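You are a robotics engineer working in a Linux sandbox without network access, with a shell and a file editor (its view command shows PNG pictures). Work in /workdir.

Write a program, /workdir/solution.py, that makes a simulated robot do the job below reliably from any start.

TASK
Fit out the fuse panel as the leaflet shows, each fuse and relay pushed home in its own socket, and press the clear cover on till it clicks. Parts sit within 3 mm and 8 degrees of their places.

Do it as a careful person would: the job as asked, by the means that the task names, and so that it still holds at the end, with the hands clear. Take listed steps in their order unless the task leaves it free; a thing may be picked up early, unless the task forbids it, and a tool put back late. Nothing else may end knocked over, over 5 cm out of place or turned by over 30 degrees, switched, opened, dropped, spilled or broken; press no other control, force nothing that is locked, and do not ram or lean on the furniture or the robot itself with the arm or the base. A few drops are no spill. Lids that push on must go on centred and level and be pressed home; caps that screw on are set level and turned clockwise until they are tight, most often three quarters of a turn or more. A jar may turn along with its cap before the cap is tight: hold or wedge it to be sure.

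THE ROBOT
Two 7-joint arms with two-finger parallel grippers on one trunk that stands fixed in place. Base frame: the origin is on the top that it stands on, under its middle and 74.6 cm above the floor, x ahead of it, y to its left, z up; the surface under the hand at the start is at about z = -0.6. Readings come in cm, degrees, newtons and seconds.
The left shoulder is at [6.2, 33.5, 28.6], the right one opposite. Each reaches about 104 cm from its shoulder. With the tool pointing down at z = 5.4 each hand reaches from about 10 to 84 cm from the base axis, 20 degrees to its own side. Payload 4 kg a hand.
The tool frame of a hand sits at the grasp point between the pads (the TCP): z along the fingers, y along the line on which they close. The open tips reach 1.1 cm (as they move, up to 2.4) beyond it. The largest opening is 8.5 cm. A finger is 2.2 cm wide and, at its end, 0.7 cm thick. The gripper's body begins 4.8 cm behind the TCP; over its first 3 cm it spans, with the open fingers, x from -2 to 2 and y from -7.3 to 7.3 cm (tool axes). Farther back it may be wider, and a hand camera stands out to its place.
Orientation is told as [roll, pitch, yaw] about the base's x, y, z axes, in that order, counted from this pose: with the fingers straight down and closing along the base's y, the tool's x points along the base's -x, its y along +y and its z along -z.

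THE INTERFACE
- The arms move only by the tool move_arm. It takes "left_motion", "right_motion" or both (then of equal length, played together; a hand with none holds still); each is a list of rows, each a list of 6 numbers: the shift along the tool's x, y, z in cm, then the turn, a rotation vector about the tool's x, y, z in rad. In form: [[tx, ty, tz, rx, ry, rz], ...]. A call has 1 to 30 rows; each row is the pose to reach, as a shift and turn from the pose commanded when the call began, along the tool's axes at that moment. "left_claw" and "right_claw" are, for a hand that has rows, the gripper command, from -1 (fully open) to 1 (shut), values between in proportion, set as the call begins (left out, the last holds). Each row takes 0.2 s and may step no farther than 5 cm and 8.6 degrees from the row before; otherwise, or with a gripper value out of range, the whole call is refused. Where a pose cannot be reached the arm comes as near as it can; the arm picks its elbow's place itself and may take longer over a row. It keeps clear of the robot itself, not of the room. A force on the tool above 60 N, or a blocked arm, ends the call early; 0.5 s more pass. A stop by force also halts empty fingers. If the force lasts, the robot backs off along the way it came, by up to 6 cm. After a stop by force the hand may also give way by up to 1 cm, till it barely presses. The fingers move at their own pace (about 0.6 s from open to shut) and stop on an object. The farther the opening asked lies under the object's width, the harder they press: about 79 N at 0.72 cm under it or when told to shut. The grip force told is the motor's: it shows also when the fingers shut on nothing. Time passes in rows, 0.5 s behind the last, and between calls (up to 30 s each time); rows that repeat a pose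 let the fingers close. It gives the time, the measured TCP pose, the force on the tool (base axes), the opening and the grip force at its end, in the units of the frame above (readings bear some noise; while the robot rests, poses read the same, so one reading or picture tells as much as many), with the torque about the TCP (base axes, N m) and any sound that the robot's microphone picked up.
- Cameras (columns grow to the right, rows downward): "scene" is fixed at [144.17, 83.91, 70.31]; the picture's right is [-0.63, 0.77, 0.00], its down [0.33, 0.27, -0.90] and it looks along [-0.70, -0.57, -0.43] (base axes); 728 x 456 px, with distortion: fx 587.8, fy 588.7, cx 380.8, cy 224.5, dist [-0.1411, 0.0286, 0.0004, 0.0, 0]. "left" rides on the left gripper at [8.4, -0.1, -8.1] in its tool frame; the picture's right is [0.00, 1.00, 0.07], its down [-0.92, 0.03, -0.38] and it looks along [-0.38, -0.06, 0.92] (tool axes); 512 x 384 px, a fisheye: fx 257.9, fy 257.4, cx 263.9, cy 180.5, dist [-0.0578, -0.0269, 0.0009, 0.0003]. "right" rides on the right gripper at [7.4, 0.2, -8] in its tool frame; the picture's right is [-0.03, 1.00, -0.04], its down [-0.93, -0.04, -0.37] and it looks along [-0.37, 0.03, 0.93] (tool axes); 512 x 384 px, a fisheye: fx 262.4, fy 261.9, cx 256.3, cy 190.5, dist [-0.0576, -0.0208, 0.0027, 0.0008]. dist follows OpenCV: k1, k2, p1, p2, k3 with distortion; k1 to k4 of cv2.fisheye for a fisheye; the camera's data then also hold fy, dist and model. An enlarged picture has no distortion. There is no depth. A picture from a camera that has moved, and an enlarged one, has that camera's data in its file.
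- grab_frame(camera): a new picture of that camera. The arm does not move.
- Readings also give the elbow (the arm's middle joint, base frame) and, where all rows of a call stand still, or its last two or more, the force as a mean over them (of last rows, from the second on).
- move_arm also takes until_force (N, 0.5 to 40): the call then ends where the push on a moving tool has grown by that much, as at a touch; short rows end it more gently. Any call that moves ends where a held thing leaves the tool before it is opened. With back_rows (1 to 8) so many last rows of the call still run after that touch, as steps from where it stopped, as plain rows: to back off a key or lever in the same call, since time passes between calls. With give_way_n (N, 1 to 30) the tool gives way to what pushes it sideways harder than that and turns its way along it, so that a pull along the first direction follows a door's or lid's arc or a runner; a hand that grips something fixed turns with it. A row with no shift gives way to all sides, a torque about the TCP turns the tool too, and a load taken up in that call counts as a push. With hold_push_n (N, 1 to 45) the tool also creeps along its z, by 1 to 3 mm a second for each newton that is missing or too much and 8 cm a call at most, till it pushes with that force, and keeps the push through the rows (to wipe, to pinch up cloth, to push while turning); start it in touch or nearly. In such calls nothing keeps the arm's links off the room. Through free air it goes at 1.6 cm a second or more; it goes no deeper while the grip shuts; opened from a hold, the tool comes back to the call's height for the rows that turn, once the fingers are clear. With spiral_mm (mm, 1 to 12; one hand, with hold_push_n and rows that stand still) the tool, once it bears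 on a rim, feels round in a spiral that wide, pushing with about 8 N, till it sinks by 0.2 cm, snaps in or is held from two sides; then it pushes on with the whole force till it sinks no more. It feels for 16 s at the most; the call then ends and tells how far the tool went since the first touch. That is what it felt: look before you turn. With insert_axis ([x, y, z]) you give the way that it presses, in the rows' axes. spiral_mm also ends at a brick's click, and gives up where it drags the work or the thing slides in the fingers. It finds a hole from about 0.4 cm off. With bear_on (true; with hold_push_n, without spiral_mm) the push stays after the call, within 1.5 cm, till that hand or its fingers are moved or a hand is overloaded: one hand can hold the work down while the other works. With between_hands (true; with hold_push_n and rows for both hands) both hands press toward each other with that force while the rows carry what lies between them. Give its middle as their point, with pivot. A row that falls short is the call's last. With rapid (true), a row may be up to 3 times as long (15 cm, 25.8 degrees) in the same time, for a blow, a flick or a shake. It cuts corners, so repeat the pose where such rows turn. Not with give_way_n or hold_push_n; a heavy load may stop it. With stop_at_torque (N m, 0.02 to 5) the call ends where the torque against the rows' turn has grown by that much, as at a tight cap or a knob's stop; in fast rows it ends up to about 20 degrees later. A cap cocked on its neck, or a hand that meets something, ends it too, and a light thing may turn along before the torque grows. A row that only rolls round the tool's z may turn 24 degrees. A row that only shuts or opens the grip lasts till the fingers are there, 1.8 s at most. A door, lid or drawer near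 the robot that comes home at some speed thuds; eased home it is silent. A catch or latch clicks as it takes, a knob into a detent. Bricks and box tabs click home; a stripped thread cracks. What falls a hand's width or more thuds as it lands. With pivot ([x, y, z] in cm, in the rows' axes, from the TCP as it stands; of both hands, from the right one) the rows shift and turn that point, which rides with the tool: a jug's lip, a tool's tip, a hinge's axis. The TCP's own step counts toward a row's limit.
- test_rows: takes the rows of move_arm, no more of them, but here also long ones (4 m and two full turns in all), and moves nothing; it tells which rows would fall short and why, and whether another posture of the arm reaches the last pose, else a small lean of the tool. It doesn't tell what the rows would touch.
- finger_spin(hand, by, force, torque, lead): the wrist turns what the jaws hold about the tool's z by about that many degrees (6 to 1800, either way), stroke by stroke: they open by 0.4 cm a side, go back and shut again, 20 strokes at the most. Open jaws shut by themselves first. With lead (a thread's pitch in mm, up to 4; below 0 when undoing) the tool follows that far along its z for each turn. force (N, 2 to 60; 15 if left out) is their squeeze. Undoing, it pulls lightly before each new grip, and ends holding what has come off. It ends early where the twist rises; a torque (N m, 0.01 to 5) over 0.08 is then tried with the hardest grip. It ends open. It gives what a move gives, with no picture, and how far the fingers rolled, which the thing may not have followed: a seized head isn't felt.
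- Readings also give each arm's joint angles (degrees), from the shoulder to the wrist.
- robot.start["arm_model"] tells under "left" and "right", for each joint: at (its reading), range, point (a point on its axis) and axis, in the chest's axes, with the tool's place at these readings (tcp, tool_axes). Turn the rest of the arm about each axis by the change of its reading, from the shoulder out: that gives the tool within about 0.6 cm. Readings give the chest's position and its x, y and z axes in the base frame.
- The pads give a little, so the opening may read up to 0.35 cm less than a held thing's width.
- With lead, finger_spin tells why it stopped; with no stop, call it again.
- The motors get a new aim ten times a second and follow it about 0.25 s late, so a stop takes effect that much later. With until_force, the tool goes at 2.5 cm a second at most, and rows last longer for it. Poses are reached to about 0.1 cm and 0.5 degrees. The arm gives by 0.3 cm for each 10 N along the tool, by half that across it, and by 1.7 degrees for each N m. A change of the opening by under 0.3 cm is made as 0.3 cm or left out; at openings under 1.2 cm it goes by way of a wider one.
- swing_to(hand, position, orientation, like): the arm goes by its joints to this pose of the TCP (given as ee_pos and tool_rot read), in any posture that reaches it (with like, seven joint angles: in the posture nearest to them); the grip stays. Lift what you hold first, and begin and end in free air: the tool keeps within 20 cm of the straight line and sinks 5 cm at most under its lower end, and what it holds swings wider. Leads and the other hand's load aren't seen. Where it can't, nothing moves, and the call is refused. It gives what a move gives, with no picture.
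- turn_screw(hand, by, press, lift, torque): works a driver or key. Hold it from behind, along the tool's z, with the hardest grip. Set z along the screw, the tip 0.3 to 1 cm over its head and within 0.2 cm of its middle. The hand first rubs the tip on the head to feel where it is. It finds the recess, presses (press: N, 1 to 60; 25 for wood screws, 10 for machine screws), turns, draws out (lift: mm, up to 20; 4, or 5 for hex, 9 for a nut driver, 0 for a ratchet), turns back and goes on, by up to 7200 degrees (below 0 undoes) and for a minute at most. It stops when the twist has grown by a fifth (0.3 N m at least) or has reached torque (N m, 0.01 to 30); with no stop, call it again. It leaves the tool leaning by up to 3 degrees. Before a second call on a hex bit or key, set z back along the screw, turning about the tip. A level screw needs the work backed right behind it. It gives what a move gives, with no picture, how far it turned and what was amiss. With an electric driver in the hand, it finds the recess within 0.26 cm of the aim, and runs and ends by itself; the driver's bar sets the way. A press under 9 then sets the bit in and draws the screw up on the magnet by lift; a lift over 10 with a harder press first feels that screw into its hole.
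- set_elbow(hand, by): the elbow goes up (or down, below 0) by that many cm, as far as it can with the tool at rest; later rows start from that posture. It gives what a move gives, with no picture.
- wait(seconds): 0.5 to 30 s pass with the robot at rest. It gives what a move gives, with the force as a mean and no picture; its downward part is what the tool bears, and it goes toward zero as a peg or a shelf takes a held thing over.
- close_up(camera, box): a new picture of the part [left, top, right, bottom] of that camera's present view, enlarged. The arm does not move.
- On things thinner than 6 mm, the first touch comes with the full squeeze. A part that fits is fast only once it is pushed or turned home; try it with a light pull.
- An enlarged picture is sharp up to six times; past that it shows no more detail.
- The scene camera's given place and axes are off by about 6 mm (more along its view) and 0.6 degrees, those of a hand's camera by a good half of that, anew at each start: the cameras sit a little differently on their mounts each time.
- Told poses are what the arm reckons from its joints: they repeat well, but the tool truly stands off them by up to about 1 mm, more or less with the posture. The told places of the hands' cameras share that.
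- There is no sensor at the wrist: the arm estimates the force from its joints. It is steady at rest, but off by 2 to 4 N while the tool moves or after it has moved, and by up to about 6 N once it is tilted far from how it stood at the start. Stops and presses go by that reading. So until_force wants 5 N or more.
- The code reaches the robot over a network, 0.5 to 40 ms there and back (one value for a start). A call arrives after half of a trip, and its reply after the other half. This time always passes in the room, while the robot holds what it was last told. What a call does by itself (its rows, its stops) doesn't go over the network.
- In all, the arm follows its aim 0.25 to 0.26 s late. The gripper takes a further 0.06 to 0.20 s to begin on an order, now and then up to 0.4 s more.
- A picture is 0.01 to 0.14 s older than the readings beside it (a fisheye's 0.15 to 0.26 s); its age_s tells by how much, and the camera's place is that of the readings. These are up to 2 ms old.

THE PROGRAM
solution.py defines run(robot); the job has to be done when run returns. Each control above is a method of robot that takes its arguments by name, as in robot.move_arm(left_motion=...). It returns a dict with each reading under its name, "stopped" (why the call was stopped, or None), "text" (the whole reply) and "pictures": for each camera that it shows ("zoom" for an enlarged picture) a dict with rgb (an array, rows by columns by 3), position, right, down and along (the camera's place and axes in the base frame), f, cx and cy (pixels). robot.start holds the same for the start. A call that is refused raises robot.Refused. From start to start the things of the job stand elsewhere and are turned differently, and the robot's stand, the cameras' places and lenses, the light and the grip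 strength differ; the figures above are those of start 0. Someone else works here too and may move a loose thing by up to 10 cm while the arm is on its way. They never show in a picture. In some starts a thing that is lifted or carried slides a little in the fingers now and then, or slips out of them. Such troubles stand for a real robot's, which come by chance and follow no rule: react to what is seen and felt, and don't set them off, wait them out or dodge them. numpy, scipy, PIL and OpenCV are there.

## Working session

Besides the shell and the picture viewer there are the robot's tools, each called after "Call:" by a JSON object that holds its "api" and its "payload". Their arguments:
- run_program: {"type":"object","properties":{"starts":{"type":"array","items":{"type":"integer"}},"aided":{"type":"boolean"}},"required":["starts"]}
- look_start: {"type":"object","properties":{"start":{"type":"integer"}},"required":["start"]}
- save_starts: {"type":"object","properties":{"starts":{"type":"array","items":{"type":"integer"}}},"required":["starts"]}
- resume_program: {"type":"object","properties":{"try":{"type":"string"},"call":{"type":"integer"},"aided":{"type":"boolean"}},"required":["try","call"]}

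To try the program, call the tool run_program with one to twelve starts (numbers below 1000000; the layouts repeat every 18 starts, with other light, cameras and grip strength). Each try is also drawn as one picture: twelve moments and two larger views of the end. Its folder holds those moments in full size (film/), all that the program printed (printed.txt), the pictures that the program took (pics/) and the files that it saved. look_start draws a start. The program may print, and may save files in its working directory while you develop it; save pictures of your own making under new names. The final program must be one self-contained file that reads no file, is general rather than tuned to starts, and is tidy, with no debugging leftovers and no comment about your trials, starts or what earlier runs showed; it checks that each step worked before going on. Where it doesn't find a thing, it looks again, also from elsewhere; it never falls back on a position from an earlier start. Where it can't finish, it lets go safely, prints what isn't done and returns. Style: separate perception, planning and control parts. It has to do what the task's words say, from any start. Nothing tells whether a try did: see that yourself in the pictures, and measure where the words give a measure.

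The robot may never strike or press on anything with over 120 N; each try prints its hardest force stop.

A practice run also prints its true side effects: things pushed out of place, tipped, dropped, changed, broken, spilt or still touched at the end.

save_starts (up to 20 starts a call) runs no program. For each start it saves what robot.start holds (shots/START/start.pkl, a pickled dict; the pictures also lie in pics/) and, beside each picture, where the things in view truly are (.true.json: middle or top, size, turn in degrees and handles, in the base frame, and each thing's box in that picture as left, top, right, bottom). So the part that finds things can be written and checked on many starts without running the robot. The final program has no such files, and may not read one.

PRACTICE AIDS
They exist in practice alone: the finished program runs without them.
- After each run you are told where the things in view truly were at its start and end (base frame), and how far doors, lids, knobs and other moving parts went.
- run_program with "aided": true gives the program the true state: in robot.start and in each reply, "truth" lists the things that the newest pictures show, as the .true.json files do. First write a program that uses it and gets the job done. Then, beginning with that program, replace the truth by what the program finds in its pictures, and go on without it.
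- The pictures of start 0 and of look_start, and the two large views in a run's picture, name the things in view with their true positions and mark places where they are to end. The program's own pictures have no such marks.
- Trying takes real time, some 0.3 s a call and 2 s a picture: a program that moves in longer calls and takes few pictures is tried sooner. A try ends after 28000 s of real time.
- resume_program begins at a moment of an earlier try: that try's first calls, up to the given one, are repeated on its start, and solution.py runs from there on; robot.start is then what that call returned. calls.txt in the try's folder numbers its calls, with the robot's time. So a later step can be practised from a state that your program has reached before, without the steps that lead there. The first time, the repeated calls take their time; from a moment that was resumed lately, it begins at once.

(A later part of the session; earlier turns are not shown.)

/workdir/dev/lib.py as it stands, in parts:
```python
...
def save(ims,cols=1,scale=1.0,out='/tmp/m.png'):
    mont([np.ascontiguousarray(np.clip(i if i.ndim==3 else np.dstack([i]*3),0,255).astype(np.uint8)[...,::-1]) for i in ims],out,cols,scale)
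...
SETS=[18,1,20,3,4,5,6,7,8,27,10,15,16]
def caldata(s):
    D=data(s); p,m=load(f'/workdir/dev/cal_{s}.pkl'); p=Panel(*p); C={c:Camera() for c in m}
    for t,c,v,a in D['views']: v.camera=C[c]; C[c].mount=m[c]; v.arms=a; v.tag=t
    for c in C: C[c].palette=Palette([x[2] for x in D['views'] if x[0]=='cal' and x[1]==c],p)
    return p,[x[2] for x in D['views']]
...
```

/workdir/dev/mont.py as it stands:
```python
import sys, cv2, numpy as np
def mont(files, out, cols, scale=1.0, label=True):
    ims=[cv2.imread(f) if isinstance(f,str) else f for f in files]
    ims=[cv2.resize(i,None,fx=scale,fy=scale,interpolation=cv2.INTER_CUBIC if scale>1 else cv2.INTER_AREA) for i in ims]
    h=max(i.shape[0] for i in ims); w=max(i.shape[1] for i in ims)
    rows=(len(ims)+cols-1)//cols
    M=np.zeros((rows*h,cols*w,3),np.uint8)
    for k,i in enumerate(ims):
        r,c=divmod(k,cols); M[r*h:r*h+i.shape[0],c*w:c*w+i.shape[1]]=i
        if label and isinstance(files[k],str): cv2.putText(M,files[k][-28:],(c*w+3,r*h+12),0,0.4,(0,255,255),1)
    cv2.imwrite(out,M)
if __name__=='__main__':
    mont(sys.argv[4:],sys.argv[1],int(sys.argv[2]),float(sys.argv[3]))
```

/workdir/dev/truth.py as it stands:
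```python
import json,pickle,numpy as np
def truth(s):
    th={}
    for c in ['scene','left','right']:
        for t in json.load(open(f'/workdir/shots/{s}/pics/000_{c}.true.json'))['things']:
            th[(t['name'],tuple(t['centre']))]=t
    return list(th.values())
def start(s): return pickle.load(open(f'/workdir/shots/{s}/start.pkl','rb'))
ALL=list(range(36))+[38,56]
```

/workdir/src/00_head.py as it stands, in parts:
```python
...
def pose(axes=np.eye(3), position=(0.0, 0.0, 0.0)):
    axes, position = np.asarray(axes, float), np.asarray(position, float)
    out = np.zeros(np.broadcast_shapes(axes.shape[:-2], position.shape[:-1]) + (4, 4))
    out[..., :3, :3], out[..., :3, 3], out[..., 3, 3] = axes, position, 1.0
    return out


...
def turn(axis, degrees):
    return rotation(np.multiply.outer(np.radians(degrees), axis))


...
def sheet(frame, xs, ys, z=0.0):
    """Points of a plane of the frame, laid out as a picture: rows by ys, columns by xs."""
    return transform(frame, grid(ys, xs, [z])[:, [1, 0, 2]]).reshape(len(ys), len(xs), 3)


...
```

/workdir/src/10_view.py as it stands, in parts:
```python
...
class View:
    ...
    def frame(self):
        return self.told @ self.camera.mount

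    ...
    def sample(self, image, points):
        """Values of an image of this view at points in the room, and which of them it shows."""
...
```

```bash
cd /workdir && cat src/30_kin.py src/31_views.py src/40_arm.py
```

```text
# ======================================================================================
# Planning: the arms' kinematics and bulk
# ======================================================================================

def tool_pose(reading, side):
    axes = Rotation.from_euler("xyz", reading[f"{side}_tool_rot"], degrees=True).as_matrix() @ TOOL_DOWN
    return pose(axes, reading[f"{side}_ee_pos"])


def joint_turn(joint, angles):
    """With the arm straight up, its joints turn about z and y alternately."""
    cos, sin = np.cos(angles), np.sin(angles)
    a, b, axis = (2, 0, 1) if joint % 2 else (0, 1, 2)
    out = np.zeros(np.shape(angles) + (3, 3))
    out[..., a, a], out[..., a, b], out[..., b, a], out[..., b, b], out[..., axis, axis] = cos, -sin, sin, cos, 1
    return out


class Kinematics:
    SWIVELS = np.radians([0, -15, 15, -30, 30, -50, 50, -70, 70])

    def __init__(self, start, side):
        model = start["arm_model"][side]
        chest = pose(np.array(start["chest axes"]).T, start["chest position"])
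        tool = tool_pose(start, side)
        points = np.vstack([transform(chest, model["point"]), tool[:3, 3]])
        self.limits = np.radians(model["range"])
        self.root, self.shoulder = points[0], np.r_[points[0, :2], points[1, 2]]
        self.signs, self.links = np.ones(7), np.zeros((7, 3))
        axes = np.eye(3)
        for j, (axis, angle) in enumerate(zip(model["axis"], np.radians(model["at"]))):
            self.signs[j] = np.sign(chest[:3, :3] @ axis @ axes[:, 1 if j % 2 else 2])
            axes = axes @ joint_turn(j, self.signs[j] * angle)
            self.links[j] = (points[j + 1] - points[j]) @ axes
        self.tool_axes = axes.T @ tool[:3, :3]
        self.upper, self.fore, self.hand = self.links[1:, 2].reshape(3, 2).sum(1)

    def forward(self, joints):
        """The tool's pose and the places of the seven joints."""
        axes, points = np.eye(3), [np.broadcast_to(self.root, joints.shape[:-1] + (3,))]
        for j in range(7):
            axes = axes @ joint_turn(j, self.signs[j] * joints[..., j])
            points.append(points[-1] + axes @ self.links[j])
        return pose(axes @ self.tool_axes, points[-1]), np.stack(points[:-1], -2)

    def _to_wrist(self, wrist, swivel, flip):
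        """The first four joints of an arm without side offsets, its elbow swivelled from the top."""
        reach = wrist - self.shoulder
        length, along = norm(reach), unit(reach)
        up = unit(Z - along * along[..., 2:])
        out = up * np.cos(swivel)[:, None] + np.cross(along, up) * np.sin(swivel)[:, None]
        lift = np.arccos(np.clip((self.upper ** 2 + length ** 2 - self.fore ** 2) / (2 * self.upper * length), -1, 1))
        upper = along * np.cos(lift)[..., None] + out * np.sin(lift)[..., None]
        first = np.arctan2(flip * upper[..., 1], flip * upper[..., 0])
        second = flip * np.arccos(np.clip(upper[..., 2], -1, 1))
        fore = np.einsum("...i,...ij->...j", unit(reach - self.upper * upper), joint_turn(0, first) @ joint_turn(1, second))
        return [first, second, np.arctan2(fore[..., 1], fore[..., 0]), np.arccos(np.clip(fore[..., 2], -1, 1))]

    def postures(self, tools):
        """For each tool pose, the joints of all ways to stand (..., 36, 7), and the strain of each."""
        swivel, flip = grid(self.SWIVELS, [1, -1]).T
        wrist = (tools[..., :3, 3] - self.hand * tools[..., :3, 2])[..., None, :] + np.zeros((len(flip), 3))
        aim = wrist
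        for _ in range(2):
            angles = self._to_wrist(aim, swivel, flip)
            axes, reached = np.eye(3), self.root
            for j, angle in enumerate(angles):
                axes = axes @ joint_turn(j, angle)
                reached = reached + axes @ self.links[j]
            aim = aim + wrist - reached - axes @ self.links[4]
        rest = np.swapaxes(axes, -1, -2) @ (tools[..., None, :3, :3] @ self.tool_axes.T)
        joints = self.signs * np.concatenate([np.stack(angles + [
            np.arctan2(way * rest[..., 1, 2], way * rest[..., 0, 2]),
            way * np.arccos(np.clip(rest[..., 2, 2], -1, 1)),
            np.arctan2(way * rest[..., 2, 1], -way * rest[..., 2, 0])], -1) for way in (1, -1)], -2)
        spare = np.degrees(np.minimum(joints - self.limits[:, 0], self.limits[:, 1] - joints))
        spare[..., 3] = np.minimum(spare[..., 3], np.degrees(joints[..., 3]) - 10)
        strain = (np.maximum(22 - spare, 0) ** 2).sum(-1) / 40 + 3 * np.tile(swivel, 2) ** 2
        strain = strain + (np.maximum(12 - np.degrees(np.abs(joints[..., [1, 5]])), 0) ** 2).sum(-1) / 40
        return joints, np.where(spare.min(-1) > 4, strain, np.inf)


def fingertip(opening):
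    """How far the fingertips reach beyond the TCP."""
    return np.sqrt(5.7 ** 2 - (opening / 2 - 0.55) ** 2) - 3.28


def gripper_skin(opening):
    """Points on the gripper in the tool's frame, each with the gap that it should keep: (n, 4)."""
    y, tip = opening / 2, fingertip(opening)
    finger = [((-1.1, y, tip - 3.8), (1.1, y + 0.68, tip), 0.4, 0.06),
              ((-0.75, y + 0.68, tip - 3.8), (0.75, y + 1.35, tip - 0.55), 0.5, 0.1),
              ((-1.4, y, tip - 5.3), (1.4, y + 3.1, tip - 3.85), 0.9, 0.3),
              ((-1.95, 1.0, -9.0), (1.95, 6.3 + 0.24 * y, tip - 6.0), 1.6, 0.3)]
    body = [((-5.2, -1.7, -12.2), (-3.0, 1.7, -8.3), 1.2, 0.6),
            ((6.6, -1.9, -11.8), (10.2, 1.9, -7.6), 1.3, 0.7),
            ((3.0, -1.5, -12.5), (6.6, 1.5, -10.0), 2.0, 0.7),
            ((3.0, -4.5, -16.5), (7.8, 4.5, -14.0), 2.0, 0.9)]
    skin = [(0, 0, z, 4.8) for z in (-10.5, -13.0)]
    for boxes, mirrors in ((finger, (1, -1)), (body, (1,))):
        for (low, high, spacing, gap), mirror in itertools.product(boxes, mirrors):
            skin += [(px, mirror * py, pz, gap) for px, py, pz in Box.between(np.eye(4), low, high).surface(spacing)]
    return np.array(skin)


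HAND_BALLS = np.array([(0, -1.7, 0.7, 2.4), (0, 1.7, 0.7, 2.4), (0, -3.4, -3, 3.0), (0, 3.4, -3, 3.0),
                       (0, -4.4, -7, 3.2), (0, 4.4, -7, 3.2), (-1, 0, -10.5, 4.9), (8.4, 0, -9.7, 3.3),
                       (5, -2.5, -15, 3.6), (5, 2.5, -15, 3.6)])


def carried(tools, balls):
    """Balls (x, y, z, radius) that ride with the tool, in the base frame."""
    centres = transform(tools, balls[:, :3])
    return np.concatenate([centres, np.broadcast_to(balls[:, 3:], centres.shape[:-1] + (1,))], -1)


def arm_rods(kinematics, joints):
    """Both ends and the radius of the upper arm, the forearm and the wrist, and the tool's pose."""
    tool, points = kinematics.forward(joints)
    shoulder, elbow, wrist = (points[..., j, :] for j in (1, 3, 5))
    flange = tool[..., :3, 3] - 16 * tool[..., :3, 2]
    return [(0.6 * shoulder + 0.4 * elbow, elbow, 6.0), (elbow, wrist, 5.4), (wrist, flange, 4.8)], tool


def arm_balls(kinematics, joints, hand_balls=HAND_BALLS[:0]):
    rods, tool = arm_rods(kinematics, joints)
    balls = [np.concatenate([a + (b - a) * t, np.full(a.shape[:-1] + (1,), radius)], -1)
             for (a, b, radius), count in zip(rods, (5, 7, 5)) for t in np.linspace(0, 1, count)]
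    return np.concatenate([np.stack(balls, -2), carried(tool, hand_balls)], -2)


def gaps(boxes, balls, enough=4.0):
    """The gap between each ball and the nearest box, as far as it is less than enough."""
    centres, radii = balls[..., :3], balls[..., 3]
    out = np.full(radii.shape, float(enough))
    if out.size:
        flat = centres.reshape(-1, 3)
        middle = (flat.min(0) + flat.max(0)) / 2
        spread = (norm(centres - middle) + radii).max() + enough
        for box in boxes:
            if box.distance(middle) < spread:
                out = np.minimum(out, box.distance(centres) - radii)
    return out


def travel_time(a, b):
    change = np.abs(a - b)
    return 2.4 * change.max(-1) + 0.3 * change.sum(-1)


def best_postures(kinematics, paths, costs, joints_now, boxes, is_free=lambda index: True):
    """Yields (cost, index, joints) for the tool paths (n, k, 4, 4) that the arm can follow, cheapest first."""
    if not len(paths):
        return
    joints, strain = kinematics.postures(paths)
    totals = np.asarray(costs, float)[:, None] + strain.max(1)
    if joints_now is not None:
        totals += 0.4 * travel_time(joints[:, 0], joints_now)
    totals[np.abs(np.diff(joints, axis=1)).max((1, 3), initial=0) > np.radians(50)] = np.inf
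    checked = np.zeros(len(paths), bool)
    while np.isfinite(totals.min()):
        index, way = np.unravel_index(totals.argmin(), totals.shape)
        if checked[index]:
            yield totals[index, way], index, joints[index, :, way]
            totals[index] = np.inf
        elif is_free(index):
            ways = np.flatnonzero(np.isfinite(totals[index]))
            gap = gaps(boxes, arm_balls(kinematics, joints[index][:, ways])).min((0, 2))
            totals[index, ways] += np.where(gap > 1.2, 4 - gap, np.inf)
            checked[index] = True
        else:
            totals[index] = np.inf


def joint_line(a, b, step=np.radians(2.0)):
    return np.linspace(a, b, int(np.abs(b - a).max() / step) + 2)


def plan_route(kinematics, first, last, boxes, hand_balls):
    """Postures that lead from first to last by free, straight joint moves, or None."""
    ends = arm_balls(kinematics, np.array([first, last]), hand_balls)
    end_gaps = gaps(boxes, ends)

    def is_free(a, b):
        balls = arm_balls(kinematics, joint_line(a, b), hand_balls)
        from_ends = norm(balls[:, None, :, :3] - ends[..., :3])
        wanted = np.minimum((end_gaps - 0.5 + 0.1 * from_ends).min(1), 3.0)
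        return (gaps(boxes, balls) >= wanted).all()

    if is_free(first, last):
        return [last]
    random = np.random.default_rng(0)
    for scatter in (0.2, 0.45, 0.8):
        nodes = first + np.clip(random.uniform(-0.3, 1.3, (300, 1)), 0, 1) * (last - first)
        raised = np.sign(nodes[:, 1:2]) * [0, -0.8, 0, 0, 0, 0, 0] + [0, 0, 0, -0.5, 0, 0, 0]
        nodes += (random.normal(size=nodes.shape) + raised) * scatter * random.uniform(0.3, 1.5, (300, 1))
        nodes = np.clip(nodes, kinematics.limits[:, 0] + 0.2, kinematics.limits[:, 1] - 0.2)
        nodes = np.vstack([first, last, nodes[gaps(boxes, arm_balls(kinematics, nodes, hand_balls)).min(1) > 3.5][:40]])
        times, passed = travel_time(nodes[:, None], nodes) + 1.0, set()
        times[0, 1] = times[1, 0] = 0
        for _ in range(120):
            total, previous = dijkstra(times, indices=1, return_predecessors=True)
            if not np.isfinite(total[0]):
                break
            route = [0]
            while route[-1] != 1:
                route.append(previous[route[-1]])
            for a, b in zip(route, route[1:]):
                if (a, b) not in passed and not is_free(nodes[a], nodes[b]):
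                    times[a, b] = times[b, a] = 0
                    break
                passed.add((a, b))
            else:
                return list(nodes[route[1:]])
    return None


def swing_stages(kinematics, first, last):
    """Splits a joint move until the tool neither strays nor sinks farther than a swing allows."""
    line = joint_line(first, last)
    places = kinematics.forward(line)[0][:, :3, 3]
    stray = norm(places - np.linspace(places[0], places[-1], len(line))).max()
    if stray < 16 and places[:, 2].min() > min(places[0, 2], places[-1, 2]) - 3.5:
        return [last]
    middle = (first + last) / 2
    return swing_stages(kinematics, first, middle) + swing_stages(kinematics, middle, last)
# ======================================================================================
# Planning: where to look from
# ======================================================================================

SIGHT_AXES = turn(Y, -10)       # its z is the middle of what the hand camera sees past the fingers


def leaning(leans_deg, count=8):
    """Directions that lean from straight up by these angles, all round."""
    lean, azimuth = np.radians(grid(leans_deg, np.arange(count) * 360 / count)).T
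    directions = np.c_[np.sin(lean) * np.cos(azimuth), np.sin(lean) * np.sin(azimuth), np.cos(lean)]
    return np.unique(directions.round(6) + 0.0, axis=0)


def view_poses(camera_place, target, wanted_side, distances, leans_deg=(0, 12, 24, 36, 46)):
    """Tool poses that put the target before the camera, and what each costs for its wrong side or distance."""
    sides = np.vstack([wanted_side, leaning(leans_deg)])
    side_index, roll, distance = grid(range(len(sides)), range(0, 360, 45), distances).T
    sides = sides[side_index.astype(int)]
    across = unit(np.cross(Y, -sides))
    axes = np.stack([across, np.cross(-sides, across), -sides], -1) @ turn(Z, roll) @ SIGHT_AXES.T
    tools = pose(axes, target + sides * distance[:, None] - axes @ camera_place)
    off_side = np.degrees(np.arccos(np.clip(sides @ wanted_side, -1, 1)))
    return tools, 0.25 * off_side + 0.3 * np.abs(distance - distances[0])


def in_sight(eyes, targets, boxes, spare=1.0):
    """Whether the lines from the eyes to the targets pass the boxes."""
    points = eyes + np.multiply.outer(np.linspace(0.05, 0.9, 14), targets - eyes)
    return gaps(boxes, np.concatenate([points, 0 * points[..., :1]], -1), spare + 1).min(0) > spare


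def survey_poses(camera_place, panel):
    """Tool poses that look down on the bench round the panel, from before the leaflet."""
    spots = transform(panel.frame, grid(range(-36, 37, 12), (-16, -2, 12), [-3]))
    tools = np.vstack([view_poses(camera_place, spot, Z, [45], (18, 32))[0][::3] for spot in spots])
    eyes = transform(inverse(panel.frame) @ tools, [camera_place])[:, 0]
    return tools[eyes[:, 1] < 22]


def covered(tools, camera_place, cells):
    """Which cells of the bench the wide views from each tool pose show well."""
    rays = cells - transform(tools, [camera_place])
    local = rays @ (tools[..., :3, :3] @ SIGHT_AXES)
    inside = (np.abs(local[..., :2]) < local[..., 2:] * [0.4, 0.72]).all(-1)
    return inside & (norm(rays) < 62) & (unit(rays)[..., 2] < -0.7)
# ======================================================================================
# Control: one arm with its gripper and camera
# ======================================================================================

FULL_OPENING = 8.5


class Arm:
    def __init__(self, robot, side):
        self.robot, self.side = robot, side
        self.kinematics = Kinematics(robot.start, side)
        self._read(robot.start)
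        self.aim = self.tool
        self.start_view = View(robot.start["pictures"][side])
        self.told_camera = inverse(self.tool) @ self.start_view.told
        self.camera = Camera()
        self.load_balls = HAND_BALLS[:0]

    def _read(self, reply):
        self.tool = tool_pose(reply, self.side)
        self.joints = np.radians(reply[f"{self.side}_joint angles"])
        self.opening = reply[f"{self.side}_opening"]
        self.squeeze = reply[f"{self.side}_finger_force"]
        self.force = np.array(reply[f"{self.side}_force"], float)
        self.stopped = reply.get("stopped")
        self.heard = " ".join(line for line in reply.get("text", "").split("\n") if "heard" in line)

    @property
    def camera_place(self):
        return (self.told_camera @ self.camera.mount)[:3, 3]

    @property
    def hand_balls(self):
        spread = 1 + 0.16 * max(self.opening - 3.5, 0) * np.outer([2, 2, 1, 1] + [0] * 6, [0, 1, 0, 0])
        return np.vstack([HAND_BALLS * spread, self.load_balls])

    def bulk(self):
        """Boxes for the arm as it stands."""
        rods, tool = arm_rods(self.kinematics, self.joints)
        return [Box.rod(*rod) for rod in rods] + [Box.between(tool, (-3, -5, -15), (8, 5, 1), 2.5)]

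    def wait(self, seconds=0.5):
        self._read(self.robot.wait(seconds=seconds))

    def travel(self, tool, joints, boxes):
        """Goes round the boxes, by the joints, to a pose in a given posture."""
        route = plan_route(self.kinematics, self.joints, joints, boxes, self.hand_balls)
        if route is None:
            raise Trouble("no free way for the arm")
        stages = [stage for a, b in zip([self.joints] + route, route) for stage in swing_stages(self.kinematics, a, b)]
        for count, stage in enumerate(stages, 1):
            target = tool if count == len(stages) else self.kinematics.forward(stage)[0]
            angles = Rotation.from_matrix(target[:3, :3] @ TOOL_DOWN).as_euler("xyz", degrees=True)
            try:
                self._read(self.robot.swing_to(hand=self.side, position=target[:3, 3].tolist(),
                                               orientation=angles.tolist(), like=np.degrees(stage).tolist()))
            except self.robot.Refused as refusal:
                raise Trouble(f"a swing was refused: {refusal}") from None
            self._settle_aim(target)
            if not self.arrived:
                raise Trouble(f"a swing fell short: {self.stopped}")

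    def _settle_aim(self, target):
        distance, degrees = difference(self.tool, target)
        self.arrived = not self.stopped and distance < 0.4 and degrees < 2.0
        self.aim = target if self.arrived else self.tool

    def move(self, target, opening=None, speed=15.0, rest=0, **options):
        """Goes straight to a pose at a speed in cm/s, then stands still for some rows."""
        step = inverse(self.aim) @ target
        row = np.r_[step[:3, 3], rotation_vector(step[:3, :3])]
        count = int(np.clip(np.ceil(max(norm(row[:3]) * 5 / speed, norm(row[3:]) / 0.13)), 1, 30 - rest))
        options[f"{self.side}_motion"] = [(row * min(k / count, 1)).tolist() for k in range(1, count + rest + 1)]
        if opening is not None:
            options[f"{self.side}_claw"] = float(np.clip(1 - 2 * opening / FULL_OPENING, -1, 1))
        try:
            self._read(self.robot.move_arm(**options))
        except self.robot.Refused as refusal:
            raise Trouble(f"a move was refused: {refusal}") from None
        self._settle_aim(target)
        if "hold_push_n" in options:
            self.aim = self.tool

    def set_opening(self, opening):
        self.move(self.aim, opening)

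    def pixel(self, point):
        return self.start_view.project(point, self.tool @ self.told_camera @ self.camera.mount)

    def enlarge(self, low, high):
        low, high = (np.clip(corner, 0, self.start_view.size) for corner in (low, high))
        if (high - low).min() < 16:
            raise Trouble("the place is out of the camera's view")
        reply = self.robot.close_up(camera=self.side, box=[float(v) for v in (*low, *high)])
        return View(reply["pictures"]["zoom"], self.camera)

    def close_up(self, point, radius):
        """An enlarged picture of a ball about a point."""
        pixels = self.pixel(point + radius * unit(grid(*[[-1, 0, 1]] * 3)))
        middle, half = (pixels.min(0) + pixels.max(0)) / 2, np.ptp(pixels, axis=0).max() / 2
        return self.enlarge(middle - half, middle + half)

    def wide_views(self):
        """Most of what the camera sees above the fingers, in two halves."""
        views = []
        for way in (-1, 1):
            corners = self.camera_place + np.array([(0.42, 0.8 * way, 1), (-0.48, -0.08 * way, 1)]) @ SIGHT_AXES.T
            pixels = self.pixel(transform(self.tool, corners))
            views.append(self.enlarge(pixels.min(0), pixels.max(0)))
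        return views
```

```bash
cd /workdir && cat dev/lib.py dev/rec.py dev/c1.py dev/build.sh; ls runs dev
```

```text
import glob as _g, sys, pickle, json, time, os
sys.path.insert(0,'/workdir/dev')
for _f in sorted(_g.glob('/workdir/src/*.py')): exec(compile(open(_f).read(),_f,'exec'))
from truth import truth, start, ALL
from mont import mont
np.set_printoptions(precision=3,suppress=True,linewidth=200)
def load(f): return pickle.load(open(f,'rb'))
def save(ims,cols=1,scale=1.0,out='/tmp/m.png'):
    mont([np.ascontiguousarray(np.clip(i if i.ndim==3 else np.dstack([i]*3),0,255).astype(np.uint8)[...,::-1]) for i in ims],out,cols,scale)
if os.path.exists('/tmp/m.png'): os.remove('/tmp/m.png')
def unpack(d):
    v=View.__new__(View); v.__dict__.update(d); v.rgb=cv2.imdecode(d['rgb'],1); return v
def data(s):
    D=load(sorted(_g.glob(f'/workdir/runs/*_start{s}/data.pkl'))[-1]); D['views']=[(t,c,unpack(v),a) for t,c,v,a in D['views']]; return D
SETS=[18,1,20,3,4,5,6,7,8,27,10,15,16]
def caldata(s):
    D=data(s); p,m=load(f'/workdir/dev/cal_{s}.pkl'); p=Panel(*p); C={c:Camera() for c in m}
    for t,c,v,a in D['views']: v.camera=C[c]; C[c].mount=m[c]; v.arms=a; v.tag=t
    for c in C: C[c].palette=Palette([x[2] for x in D['views'] if x[0]=='cal' and x[1]==c],p)
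    return p,[x[2] for x in D['views']]
KIND=dict(twenty='20 A',thirty='30 A',forty='40 A',fifty='50 A',sixty='60 A',pump='pump',fan='fan',horn='horn')
def kind_of(t): return KIND[t['name'].split()[0]]
def draw(v,shape,F,c=None,r=3.5,n=160):
    c=F[:3,3] if c is None else c
    P=Patch(v,c,n//2,r/(n//2)); im=P.rgb.copy(); w=shape.edge_weights(shape.edges,transform(inverse(F),[v.position]))
    for u in P.cells(transform(F,shape.edges[w>0,0])-c)+n//2: cv2.circle(im,(int(u[0]+.5),int(u[1]+.5)),0,(255,0,255),1)
    return im
def versus(shape,F,t):
    c=transform(F,[[0,0,-shape.pin_length/2]])[0]; tilt=np.degrees(np.arccos(np.clip(F[2,2],-1,1)))
    return c-t['centre'],tilt-t['tilt']

import pickle, zlib
class Recorder:
    def __init__(self, robot):
        self.r=robot; self.start=robot.start; self.Refused=robot.Refused; self.n=0; self.log=open('log.txt','w'); self.truth=robot.start.get('truth'); self.time=0
    def __getattr__(self,name):
        def call(**kw):
            try: rep=getattr(self.r,name)(**kw)
            except self.Refused as e:
                self.log.write(f'REFUSED {name} {e}\n'); raise
            self.n+=1; self.time=rep.get('time',self.time); self.last=rep
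            if rep.get('truth'): self.truth=rep['truth']
            side=kw.get('hand') or ('left' if 'left_motion' in kw else 'right' if 'right_motion' in kw else None)
            if side:
                extra=[l for l in rep['text'].split('\n') if not l.startswith(('left_','right_','chest','time','left joints','right joints'))]
                opt={k:(np.round(v,2).tolist() if not isinstance(v,str) else v) for k,v in kw.items() if not k.endswith('motion') and k not in('hand','orientation','insert_axis')}
                self.log.write(f"{self.n} t={self.time} {name} {side} {opt} -> {rep[side+'_ee_pos']} {rep[side+'_tool_rot']} F{rep[side+'_force']} op {rep[side+'_opening']} {rep[side+'_finger_force']} q{np.round(rep[side+'_joint angles']).astype(int).tolist()} {extra}\n"); self.log.flush()
            return rep
        return call
def pack(v):
    d=dict(v.__dict__); d={k:x for k,x in d.items() if not k.startswith('_')}; d['rgb']=cv2.imencode('.png',v.rgb)[1]; return d

def run(robot):
    import time; w0=time.time()
    robot=Recorder(robot)
    arms={s:Arm(robot,s) for s in ('left','right')}
    score,panel=max((search_panel(View(p)) for p in robot.start['pictures'].values()),key=lambda a:a[0])
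    fixed=[Box.rod(a.kinematics.shoulder*[1,1,0],a.kinematics.shoulder,5.5) for a in arms.values()]+[Box.rod((0,0,0),(0,0,7),6.5),Box.rod((0,0,10),(-16,0,70),2.5)]
    slab=Box.between(np.eye(4),(-60,-150,-20),(160,150,25))
    def boxes(a): return fixed+[slab]+[b for o in arms.values() if o is not a for b in o.bulk()]
    def goto(a,tools,costs):
        B=boxes(a); ok=gaps(B,carried(tools,a.hand_balls)).min(1)>1.5; tools=tools[ok]; costs=costs[ok]
        for _,i,q in itertools.islice(best_postures(a.kinematics,tools[:,None],costs,a.joints,B),4):
            try: a.travel(tools[i],q[0],B); return True
            except Trouble as e: print(e)
        print('no view')
    def park(a):
        goto(a,pose(turn(Z,np.arange(0,360,30))@TOOL_DOWN,[22,60*np.sign(a.kinematics.shoulder[1]),42]),np.zeros(12))
    def key(a):
        l=transform(inverse(panel.frame),[a.kinematics.shoulder])[0]; return norm(l[:2])+.3*l[1]
    main,helper=sorted(arms.values(),key=key)
    D={'panel':(panel.centre,panel.yaw,panel.scale),'views':[]}
    def keep(tag,a,v): D['views'].append((tag,a.side,pack(v),{s:(b.tool,b.joints,b.opening) for s,b in arms.items()}))
    def cal(a):
        out=unit((panel.centre-a.kinematics.shoulder)*[1,1,0])
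        for az in (180,90,0,-90):
            side=unit(Z+0.7*turn(Z,az)@out)
            tools,costs=view_poses(a.camera_place,panel.centre,side,(38,44,50,56))
            ok=in_sight(transform(tools,[a.camera_place])[:,0],panel.centre,fixed,8)
            if goto(a,tools[ok],costs[ok]):
                a.wait(); keep('cal',a,a.close_up(panel.centre,12.5))
    park(helper); cal(main)
    cells=transform(panel.frame,grid(range(-46,47,4),range(-30,35,4),[-3])); seen=np.zeros(len(cells)); tools=survey_poses(main.camera_place,panel)
    things=robot.start['truth']; shots=[0]*len(things)
    for k in range(7):
        need=0.45**seen
        gain=covered(tools,main.camera_place,cells)@need
        if goto(main,tools,25*(1-gain/gain.max())):
            main.wait()
            for v in main.wide_views(): keep('wide',main,v)
            eye=v.position; B=fixed+main.bulk()[:2]
            seen+=covered(main.tool,main.camera_place,cells)&in_sight(eye,cells,B)
            tools=tools[norm(transform(tools,[main.camera_place])[:,0]-eye)>10]
            if covered(main.tool,main.camera_place,panel.centre[None])[0]: keep('off',main,main.close_up(panel.centre,12))
            for i,t in enumerate(things):
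                c=np.array(t['centre'])
                if shots[i]<2 and covered(main.tool,main.camera_place,c[None])[0] and ('relay' in t['name'] or t['tilt']!=90 or i%4==0):
                    shots[i]+=1; keep('part %s %s'%(t['name'],t['centre']),main,main.close_up(c,5))
    print('seen',np.bincount(seen.astype(int)))
    t=transform(panel.frame,[[0,28,9]])[0]
    if goto(main,*view_poses(main.camera_place,t,unit(Z-panel.frame[:3,1]),(44,50))):
        main.wait(); keep('leaf',main,main.close_up(t,20))
    park(main); cal(helper)
    pickle.dump(D,open('data.pkl','wb')); print(main.side,robot.time)
#!/bin/bash
# build.sh [dev files...]
cd /workdir
python - "$@" <<'P'
import glob,sys
parts=[open(f).read().strip('\n') for f in sorted(glob.glob('src/*.py'))+['dev/'+f for f in sys.argv[1:]]]
open('solution.py','w').write('\n\n\n'.join(parts)+'\n')
P
python -c "import ast;ast.parse(open('solution.py').read())" && wc -l solution.py
dev:
base.py
build.sh
c1.py
cal0.pkl
cal_0.pkl
cal_1.pkl
cal_10.pkl
cal_15.pkl
cal_16.pkl
cal_18.pkl
cal_2.pkl
cal_20.pkl
cal_27.pkl
cal_3.pkl
cal_4.pkl
cal_5.pkl
cal_6.pkl
cal_7.pkl
cal_8.pkl
cal_9.pkl
e1.py
e2.py
e3.py
e4.py
e5.py
e6.py
kin0.py
lib.py
mont.py
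mp.py
rec.py
t1.py
t10.py
t11.py
t12.py
t13.py
t14.py
t2.py
t3.py
t4.py
t5.py
t6.py
t7.py
t8.py
t9.py
truth.py

runs:
002_start0
003_start0
004_start0
005_start0
006_start0
007_start0
008_start0
009_start0
011_start0
011_start2
011_start9
012_start5
013_start1
013_start10
013_start15
013_start16
013_start18
013_start20
013_start27
013_start3
013_start4
013_start6
013_start7
013_start8
```

```bash
cd /workdir && cat dev/t9.py dev/t12.py dev/truth.py dev/t7.py; python -c "
import sys; sys.path.insert(0,'dev')
from truth import *
import json
print(json.dumps(truth(0)[:3]))"
```

```text
from lib import *
L='50 20 30 60 40 20 30 40 20 50 30 60 pump fan horn fan'.split(); A={}; ims=[]
for s in SETS:
    p,V=caldata(s)
    for v in V:
        if v.tag=='cal':
            for i,l in enumerate(L):
                im=v.sample(v.grey(),p.place(sheet(pose(position=SOCKETS[i]),np.arange(-1.28,1.28,.01),np.arange(-1.68,-2.4,-.01))))[0]
                A.setdefault(l,[]).append((im-np.percentile(im,20))/(np.percentile(im,98)-np.percentile(im,20)))
    if s in (18,1,20,27,15,16):
        P=sheet(p.frame,np.arange(-52,52,.16),np.arange(40,-36,-.16),p.bench-p.centre[2]); S=[]
        for v in V:
            if v.tag=='wide':
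                o,m=v.sample(v.rgb,P); o=o.astype(np.float32); o[~m]=np.nan; S.append(o)
        ims.append(np.nan_to_num(np.nanmedian(S,0)))
for l,a in A.items():
    m=np.median(a,0)[:72]; m=cv2.resize(m,(32,9),interpolation=cv2.INTER_AREA)
    c=np.flatnonzero((m>.5).any(0))[0]
    print(l,round(-1.28+.08*c,2),' '.join(''.join('#' if x>.62 else '+' if x>.35 else '.' for x in r[c:c+6]) for r in m))
save(ims,3)
from lib import *
import ast
R={}
for s in SETS:
    p,V=caldata(s); H={}; B={}
    for v in V:
        if not v.tag.startswith('part'): continue
        k=KIND[v.tag.split()[1]]; c=np.array(ast.literal_eval(v.tag[v.tag.index('['):])); sh=Shape(k,p.scale)
        q,F=fit_lying([v],sh,k,c,p.bench)
        if q<.58 or abs(F[2,3]-c[2])>.2: continue
        e=sh.edges; w=sh.edge_weights(e,transform(inverse(F),[v.position])); rays=unit(transform(F,e[:,0])-v.position)
        keep=(w>0)&(norm(np.cross(e[:,1]@F[:3,:3].T,rays))>.25); e=e[keep]; w=w[keep]
        P,N,m,W,f,g=edge_misses(v,edge_channels(v.rgb),sh,F,.15); n=N@F[:3,:3]; pin=~e[:,2].any(1); o=e[:,2]+e[:,3]
        side=pin&(e[:,1,2]==1); tip=pin&~side
        way=np.sign(np.abs(e[:,0,1])-abs(sh.pins[0,1]))*np.sign(e[:,0,1])
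        J=np.c_[n*o, (np.sign((n*o).sum(1))-(n*o).sum(1))*~pin, pin*n[:,0]*np.sign(e[:,0,0]), side*n[:,1]*np.sign(e[:,0,1]), side*n[:,1]*way, -1.*tip*n[:,2]]
        J[:,2]-=tip*n[:,2]
        A=np.c_[N[:,:2],np.cross(P-F[:3,3],N)[:,2]]; ok=(f>.9)&(w==1)&(abs(m)<.12); A=A[ok]; Pj=np.eye(ok.sum())-A@np.linalg.pinv(A)
        R.setdefault('fuse' if k in FUSES else k,[]).append((Pj@J[ok],Pj@m[ok]))
    for t in truth(s):
        c=np.array(t['centre']); k=kind_of(t); sh=Shape(k,p.scale)
        W=[v for v in V if v.tag=='wide' and v.shows(v.project(c),20) and Colours(v,Patch(v,c,8,.5).rgb).bench.mean()>.1]
        if k in FUSES:
            h=[]
            for v in W:
                rgb=Patch(v,c,14,.1).rgb; C=Colours(v,rgb); ok=(C.vivid>.9)&(rgb.max(-1)<250); h+=list(C.hue[ok])
            H.setdefault(k,[]).append(int(np.median(h)) if h else None)
        elif k!='fan':
            q,F=fit_anyhow(W[:3],sh,k,c); o=[]
            for v in W[:3]:
                up=sh.faces[:,1]@F[2,:3]>.75; body=np.median(v.sample(v.rgb,transform(F,sh.faces[up,0]))[0][:,1])
                sp=transform(F,sh.pin_spots); pin=np.median(v.sample(v.rgb,sp[sp[:,2]>sp[:,2].mean()])[0][:,1])
                rgb=Patch(v,c,10,.5).rgb; b=np.median(rgb[Colours(v,rgb).bench][:,1]); o.append(f'{body:.0f}/{pin:.0f}/{b:.0f}')
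            B[k]=' '.join(o)
    print(s,[H[k] for k in FUSES],B)
for k,r in R.items(): print(k,len(r),np.linalg.lstsq(np.vstack([a for a,b in r]),np.concatenate([b for a,b in r]),rcond=None)[0])
import json,pickle,numpy as np
def truth(s):
    th={}
    for c in ['scene','left','right']:
        for t in json.load(open(f'/workdir/shots/{s}/pics/000_{c}.true.json'))['things']:
            th[(t['name'],tuple(t['centre']))]=t
    return list(th.values())
def start(s): return pickle.load(open(f'/workdir/shots/{s}/start.pkl','rb'))
ALL=list(range(36))+[38,56]
from lib import *
for s in map(int,sys.argv[1:]):
    D=data(s); p0=Panel(*D['panel']); t0=time.time()
    S=[(t,c,sight_panel(v,p0)) for t,c,v,a in D['views'] if t in('cal','off')]
    T=truth(s); b=np.median([t['foot_top_z'][0] for t in T]); out=[]
    for tags,cams in ((('cal','off'),('left',)),(('cal','off'),('left','right'))):
        p,m,e=calibrate({k:[x for t,c,x in S if c==k and x and t in tags] for k in cams},p0); out.append(f'{p.centre[:2].round(2)} s {p.scale:.3f} db {p.bench-b:.2f}')
    for t,c,v,a in D['views']: v.mount=m[c]
    lab={' '.join(read_labels([x[0]],p)).replace(' A','') for t,c,x in S if x and len(x[1])==16}
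    print(s,sum(x is None for t,c,x in S),*out,round(np.degrees(norm(rotation_vector(e[:,:3,:3]))).max(),2),lab-{'50 20 30 60 40 20 30 40 20 50 30 60 pump fan horn fan'})
    pickle.dump(((p.centre,p.yaw,p.scale),m),open(f'/workdir/dev/cal_{s}.pkl','wb'))
[{"name": "fifty amp blade fuse", "centre": [41.0, -7.1, 0.4], "size": [0.8, 2.8, 3.3], "yaw": 175.0, "tilt": 106, "foot_top_z": [-0.6, 1.5], "box": [348, 146, 368, 169]}, {"name": "twenty amp blade fuse", "centre": [46.9, -16.7, -0.2], "size": [0.8, 2.8, 3.3], "yaw": 38.0, "tilt": 90, "foot_top_z": [-0.6, 0.2], "box": [293, 177, 314, 199]}, {"name": "thirty amp blade fuse", "centre": [34.1, -12.1, -0.2], "size": [0.8, 2.8, 3.3], "yaw": 167.0, "tilt": 90, "foot_top_z": [-0.6, 0.2], "box": [323, 106, 343, 130]}]
```

View /workdir/start0/pics/000_scene.png

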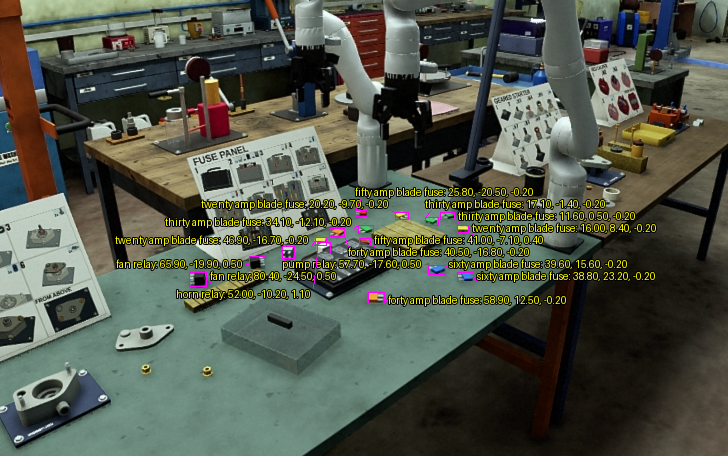

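```bash
cd /workdir/dev && cat > t15.py <<'E'
from lib import *
ims=[]
for s in SETS:
    p,V=caldata(s)
    for v in V:
        if v.tag=='leaf':
            F=p.frame@pose(turn(X,60),(0,21.5,p.bench-p.centre[2]))
            im=v.sample(v.rgb,sheet(F,np.arange(-26,24,.1),np.arange(30,0,-.1)))[0]
            ims.append(im)
save(ims[:12],3)
E
python t15.py
```

```text
(no output)
```

View /tmp/m.png

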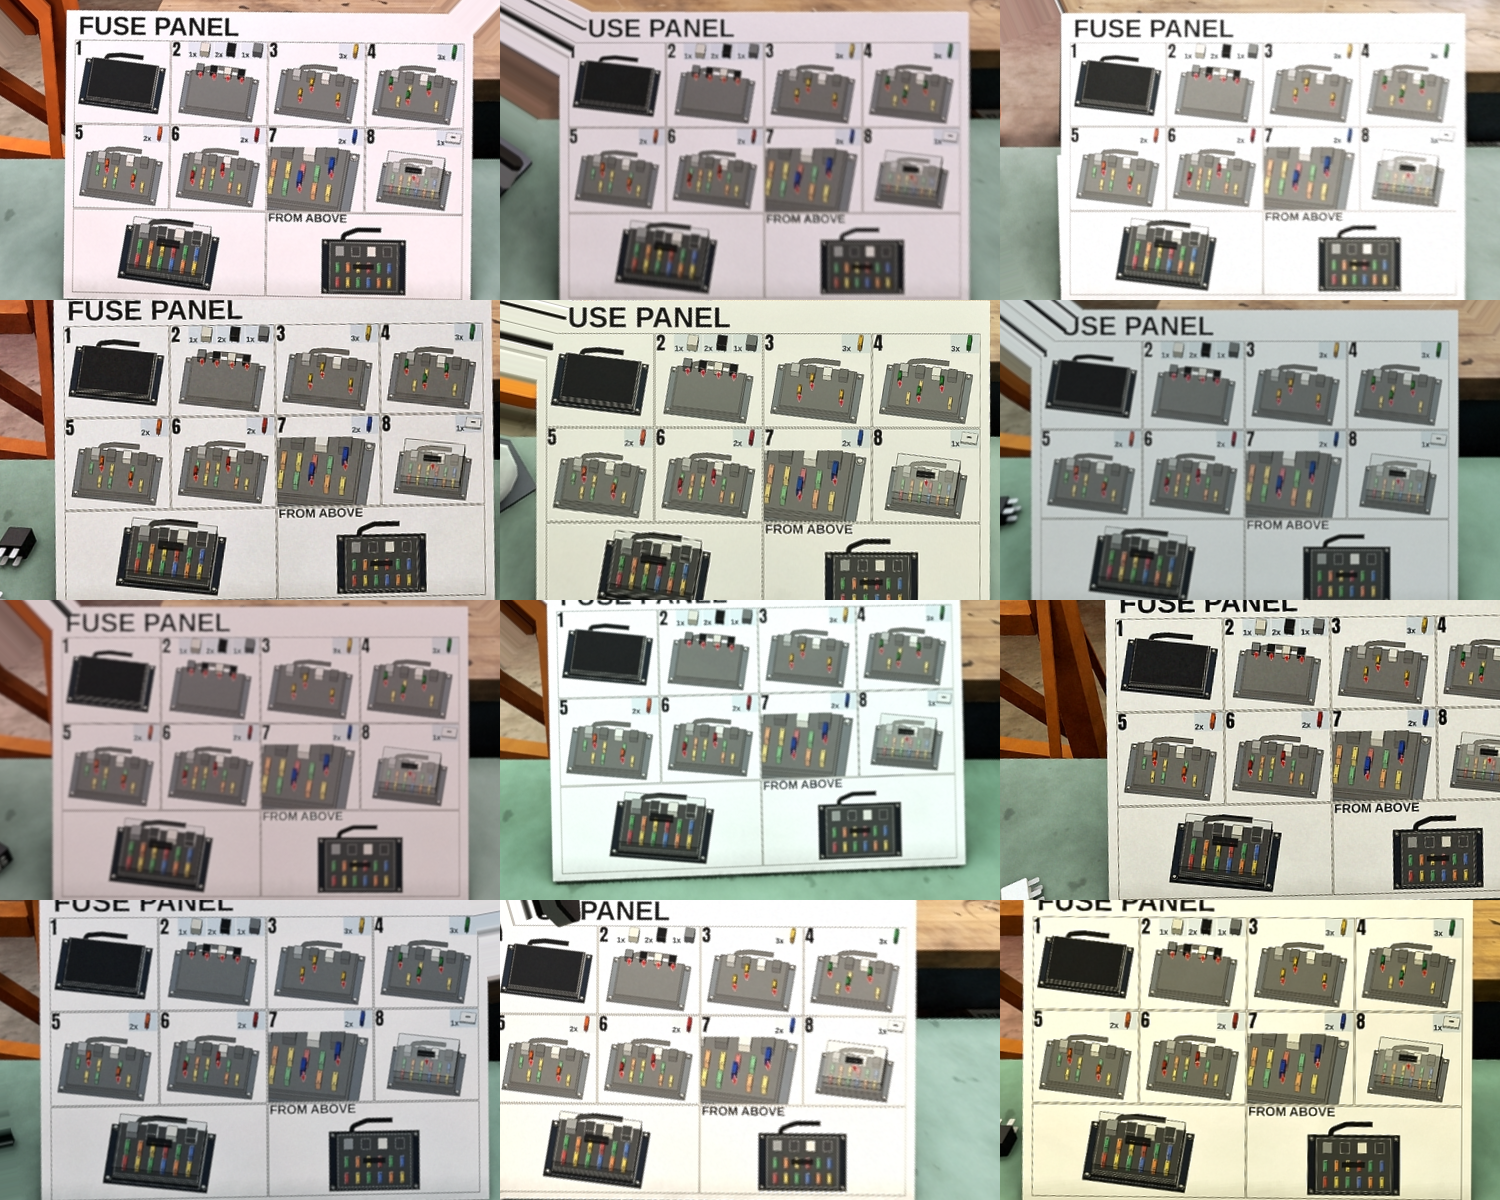

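```bash
cd /workdir/dev && cat > t16.py <<'E'
from lib import *
s=int(sys.argv[1]); p,V=caldata(s)
save([v.rgb for v in V if v.tag=='wide'],5,0.62)
E
python t16.py 1
```

```text
(no output)
```

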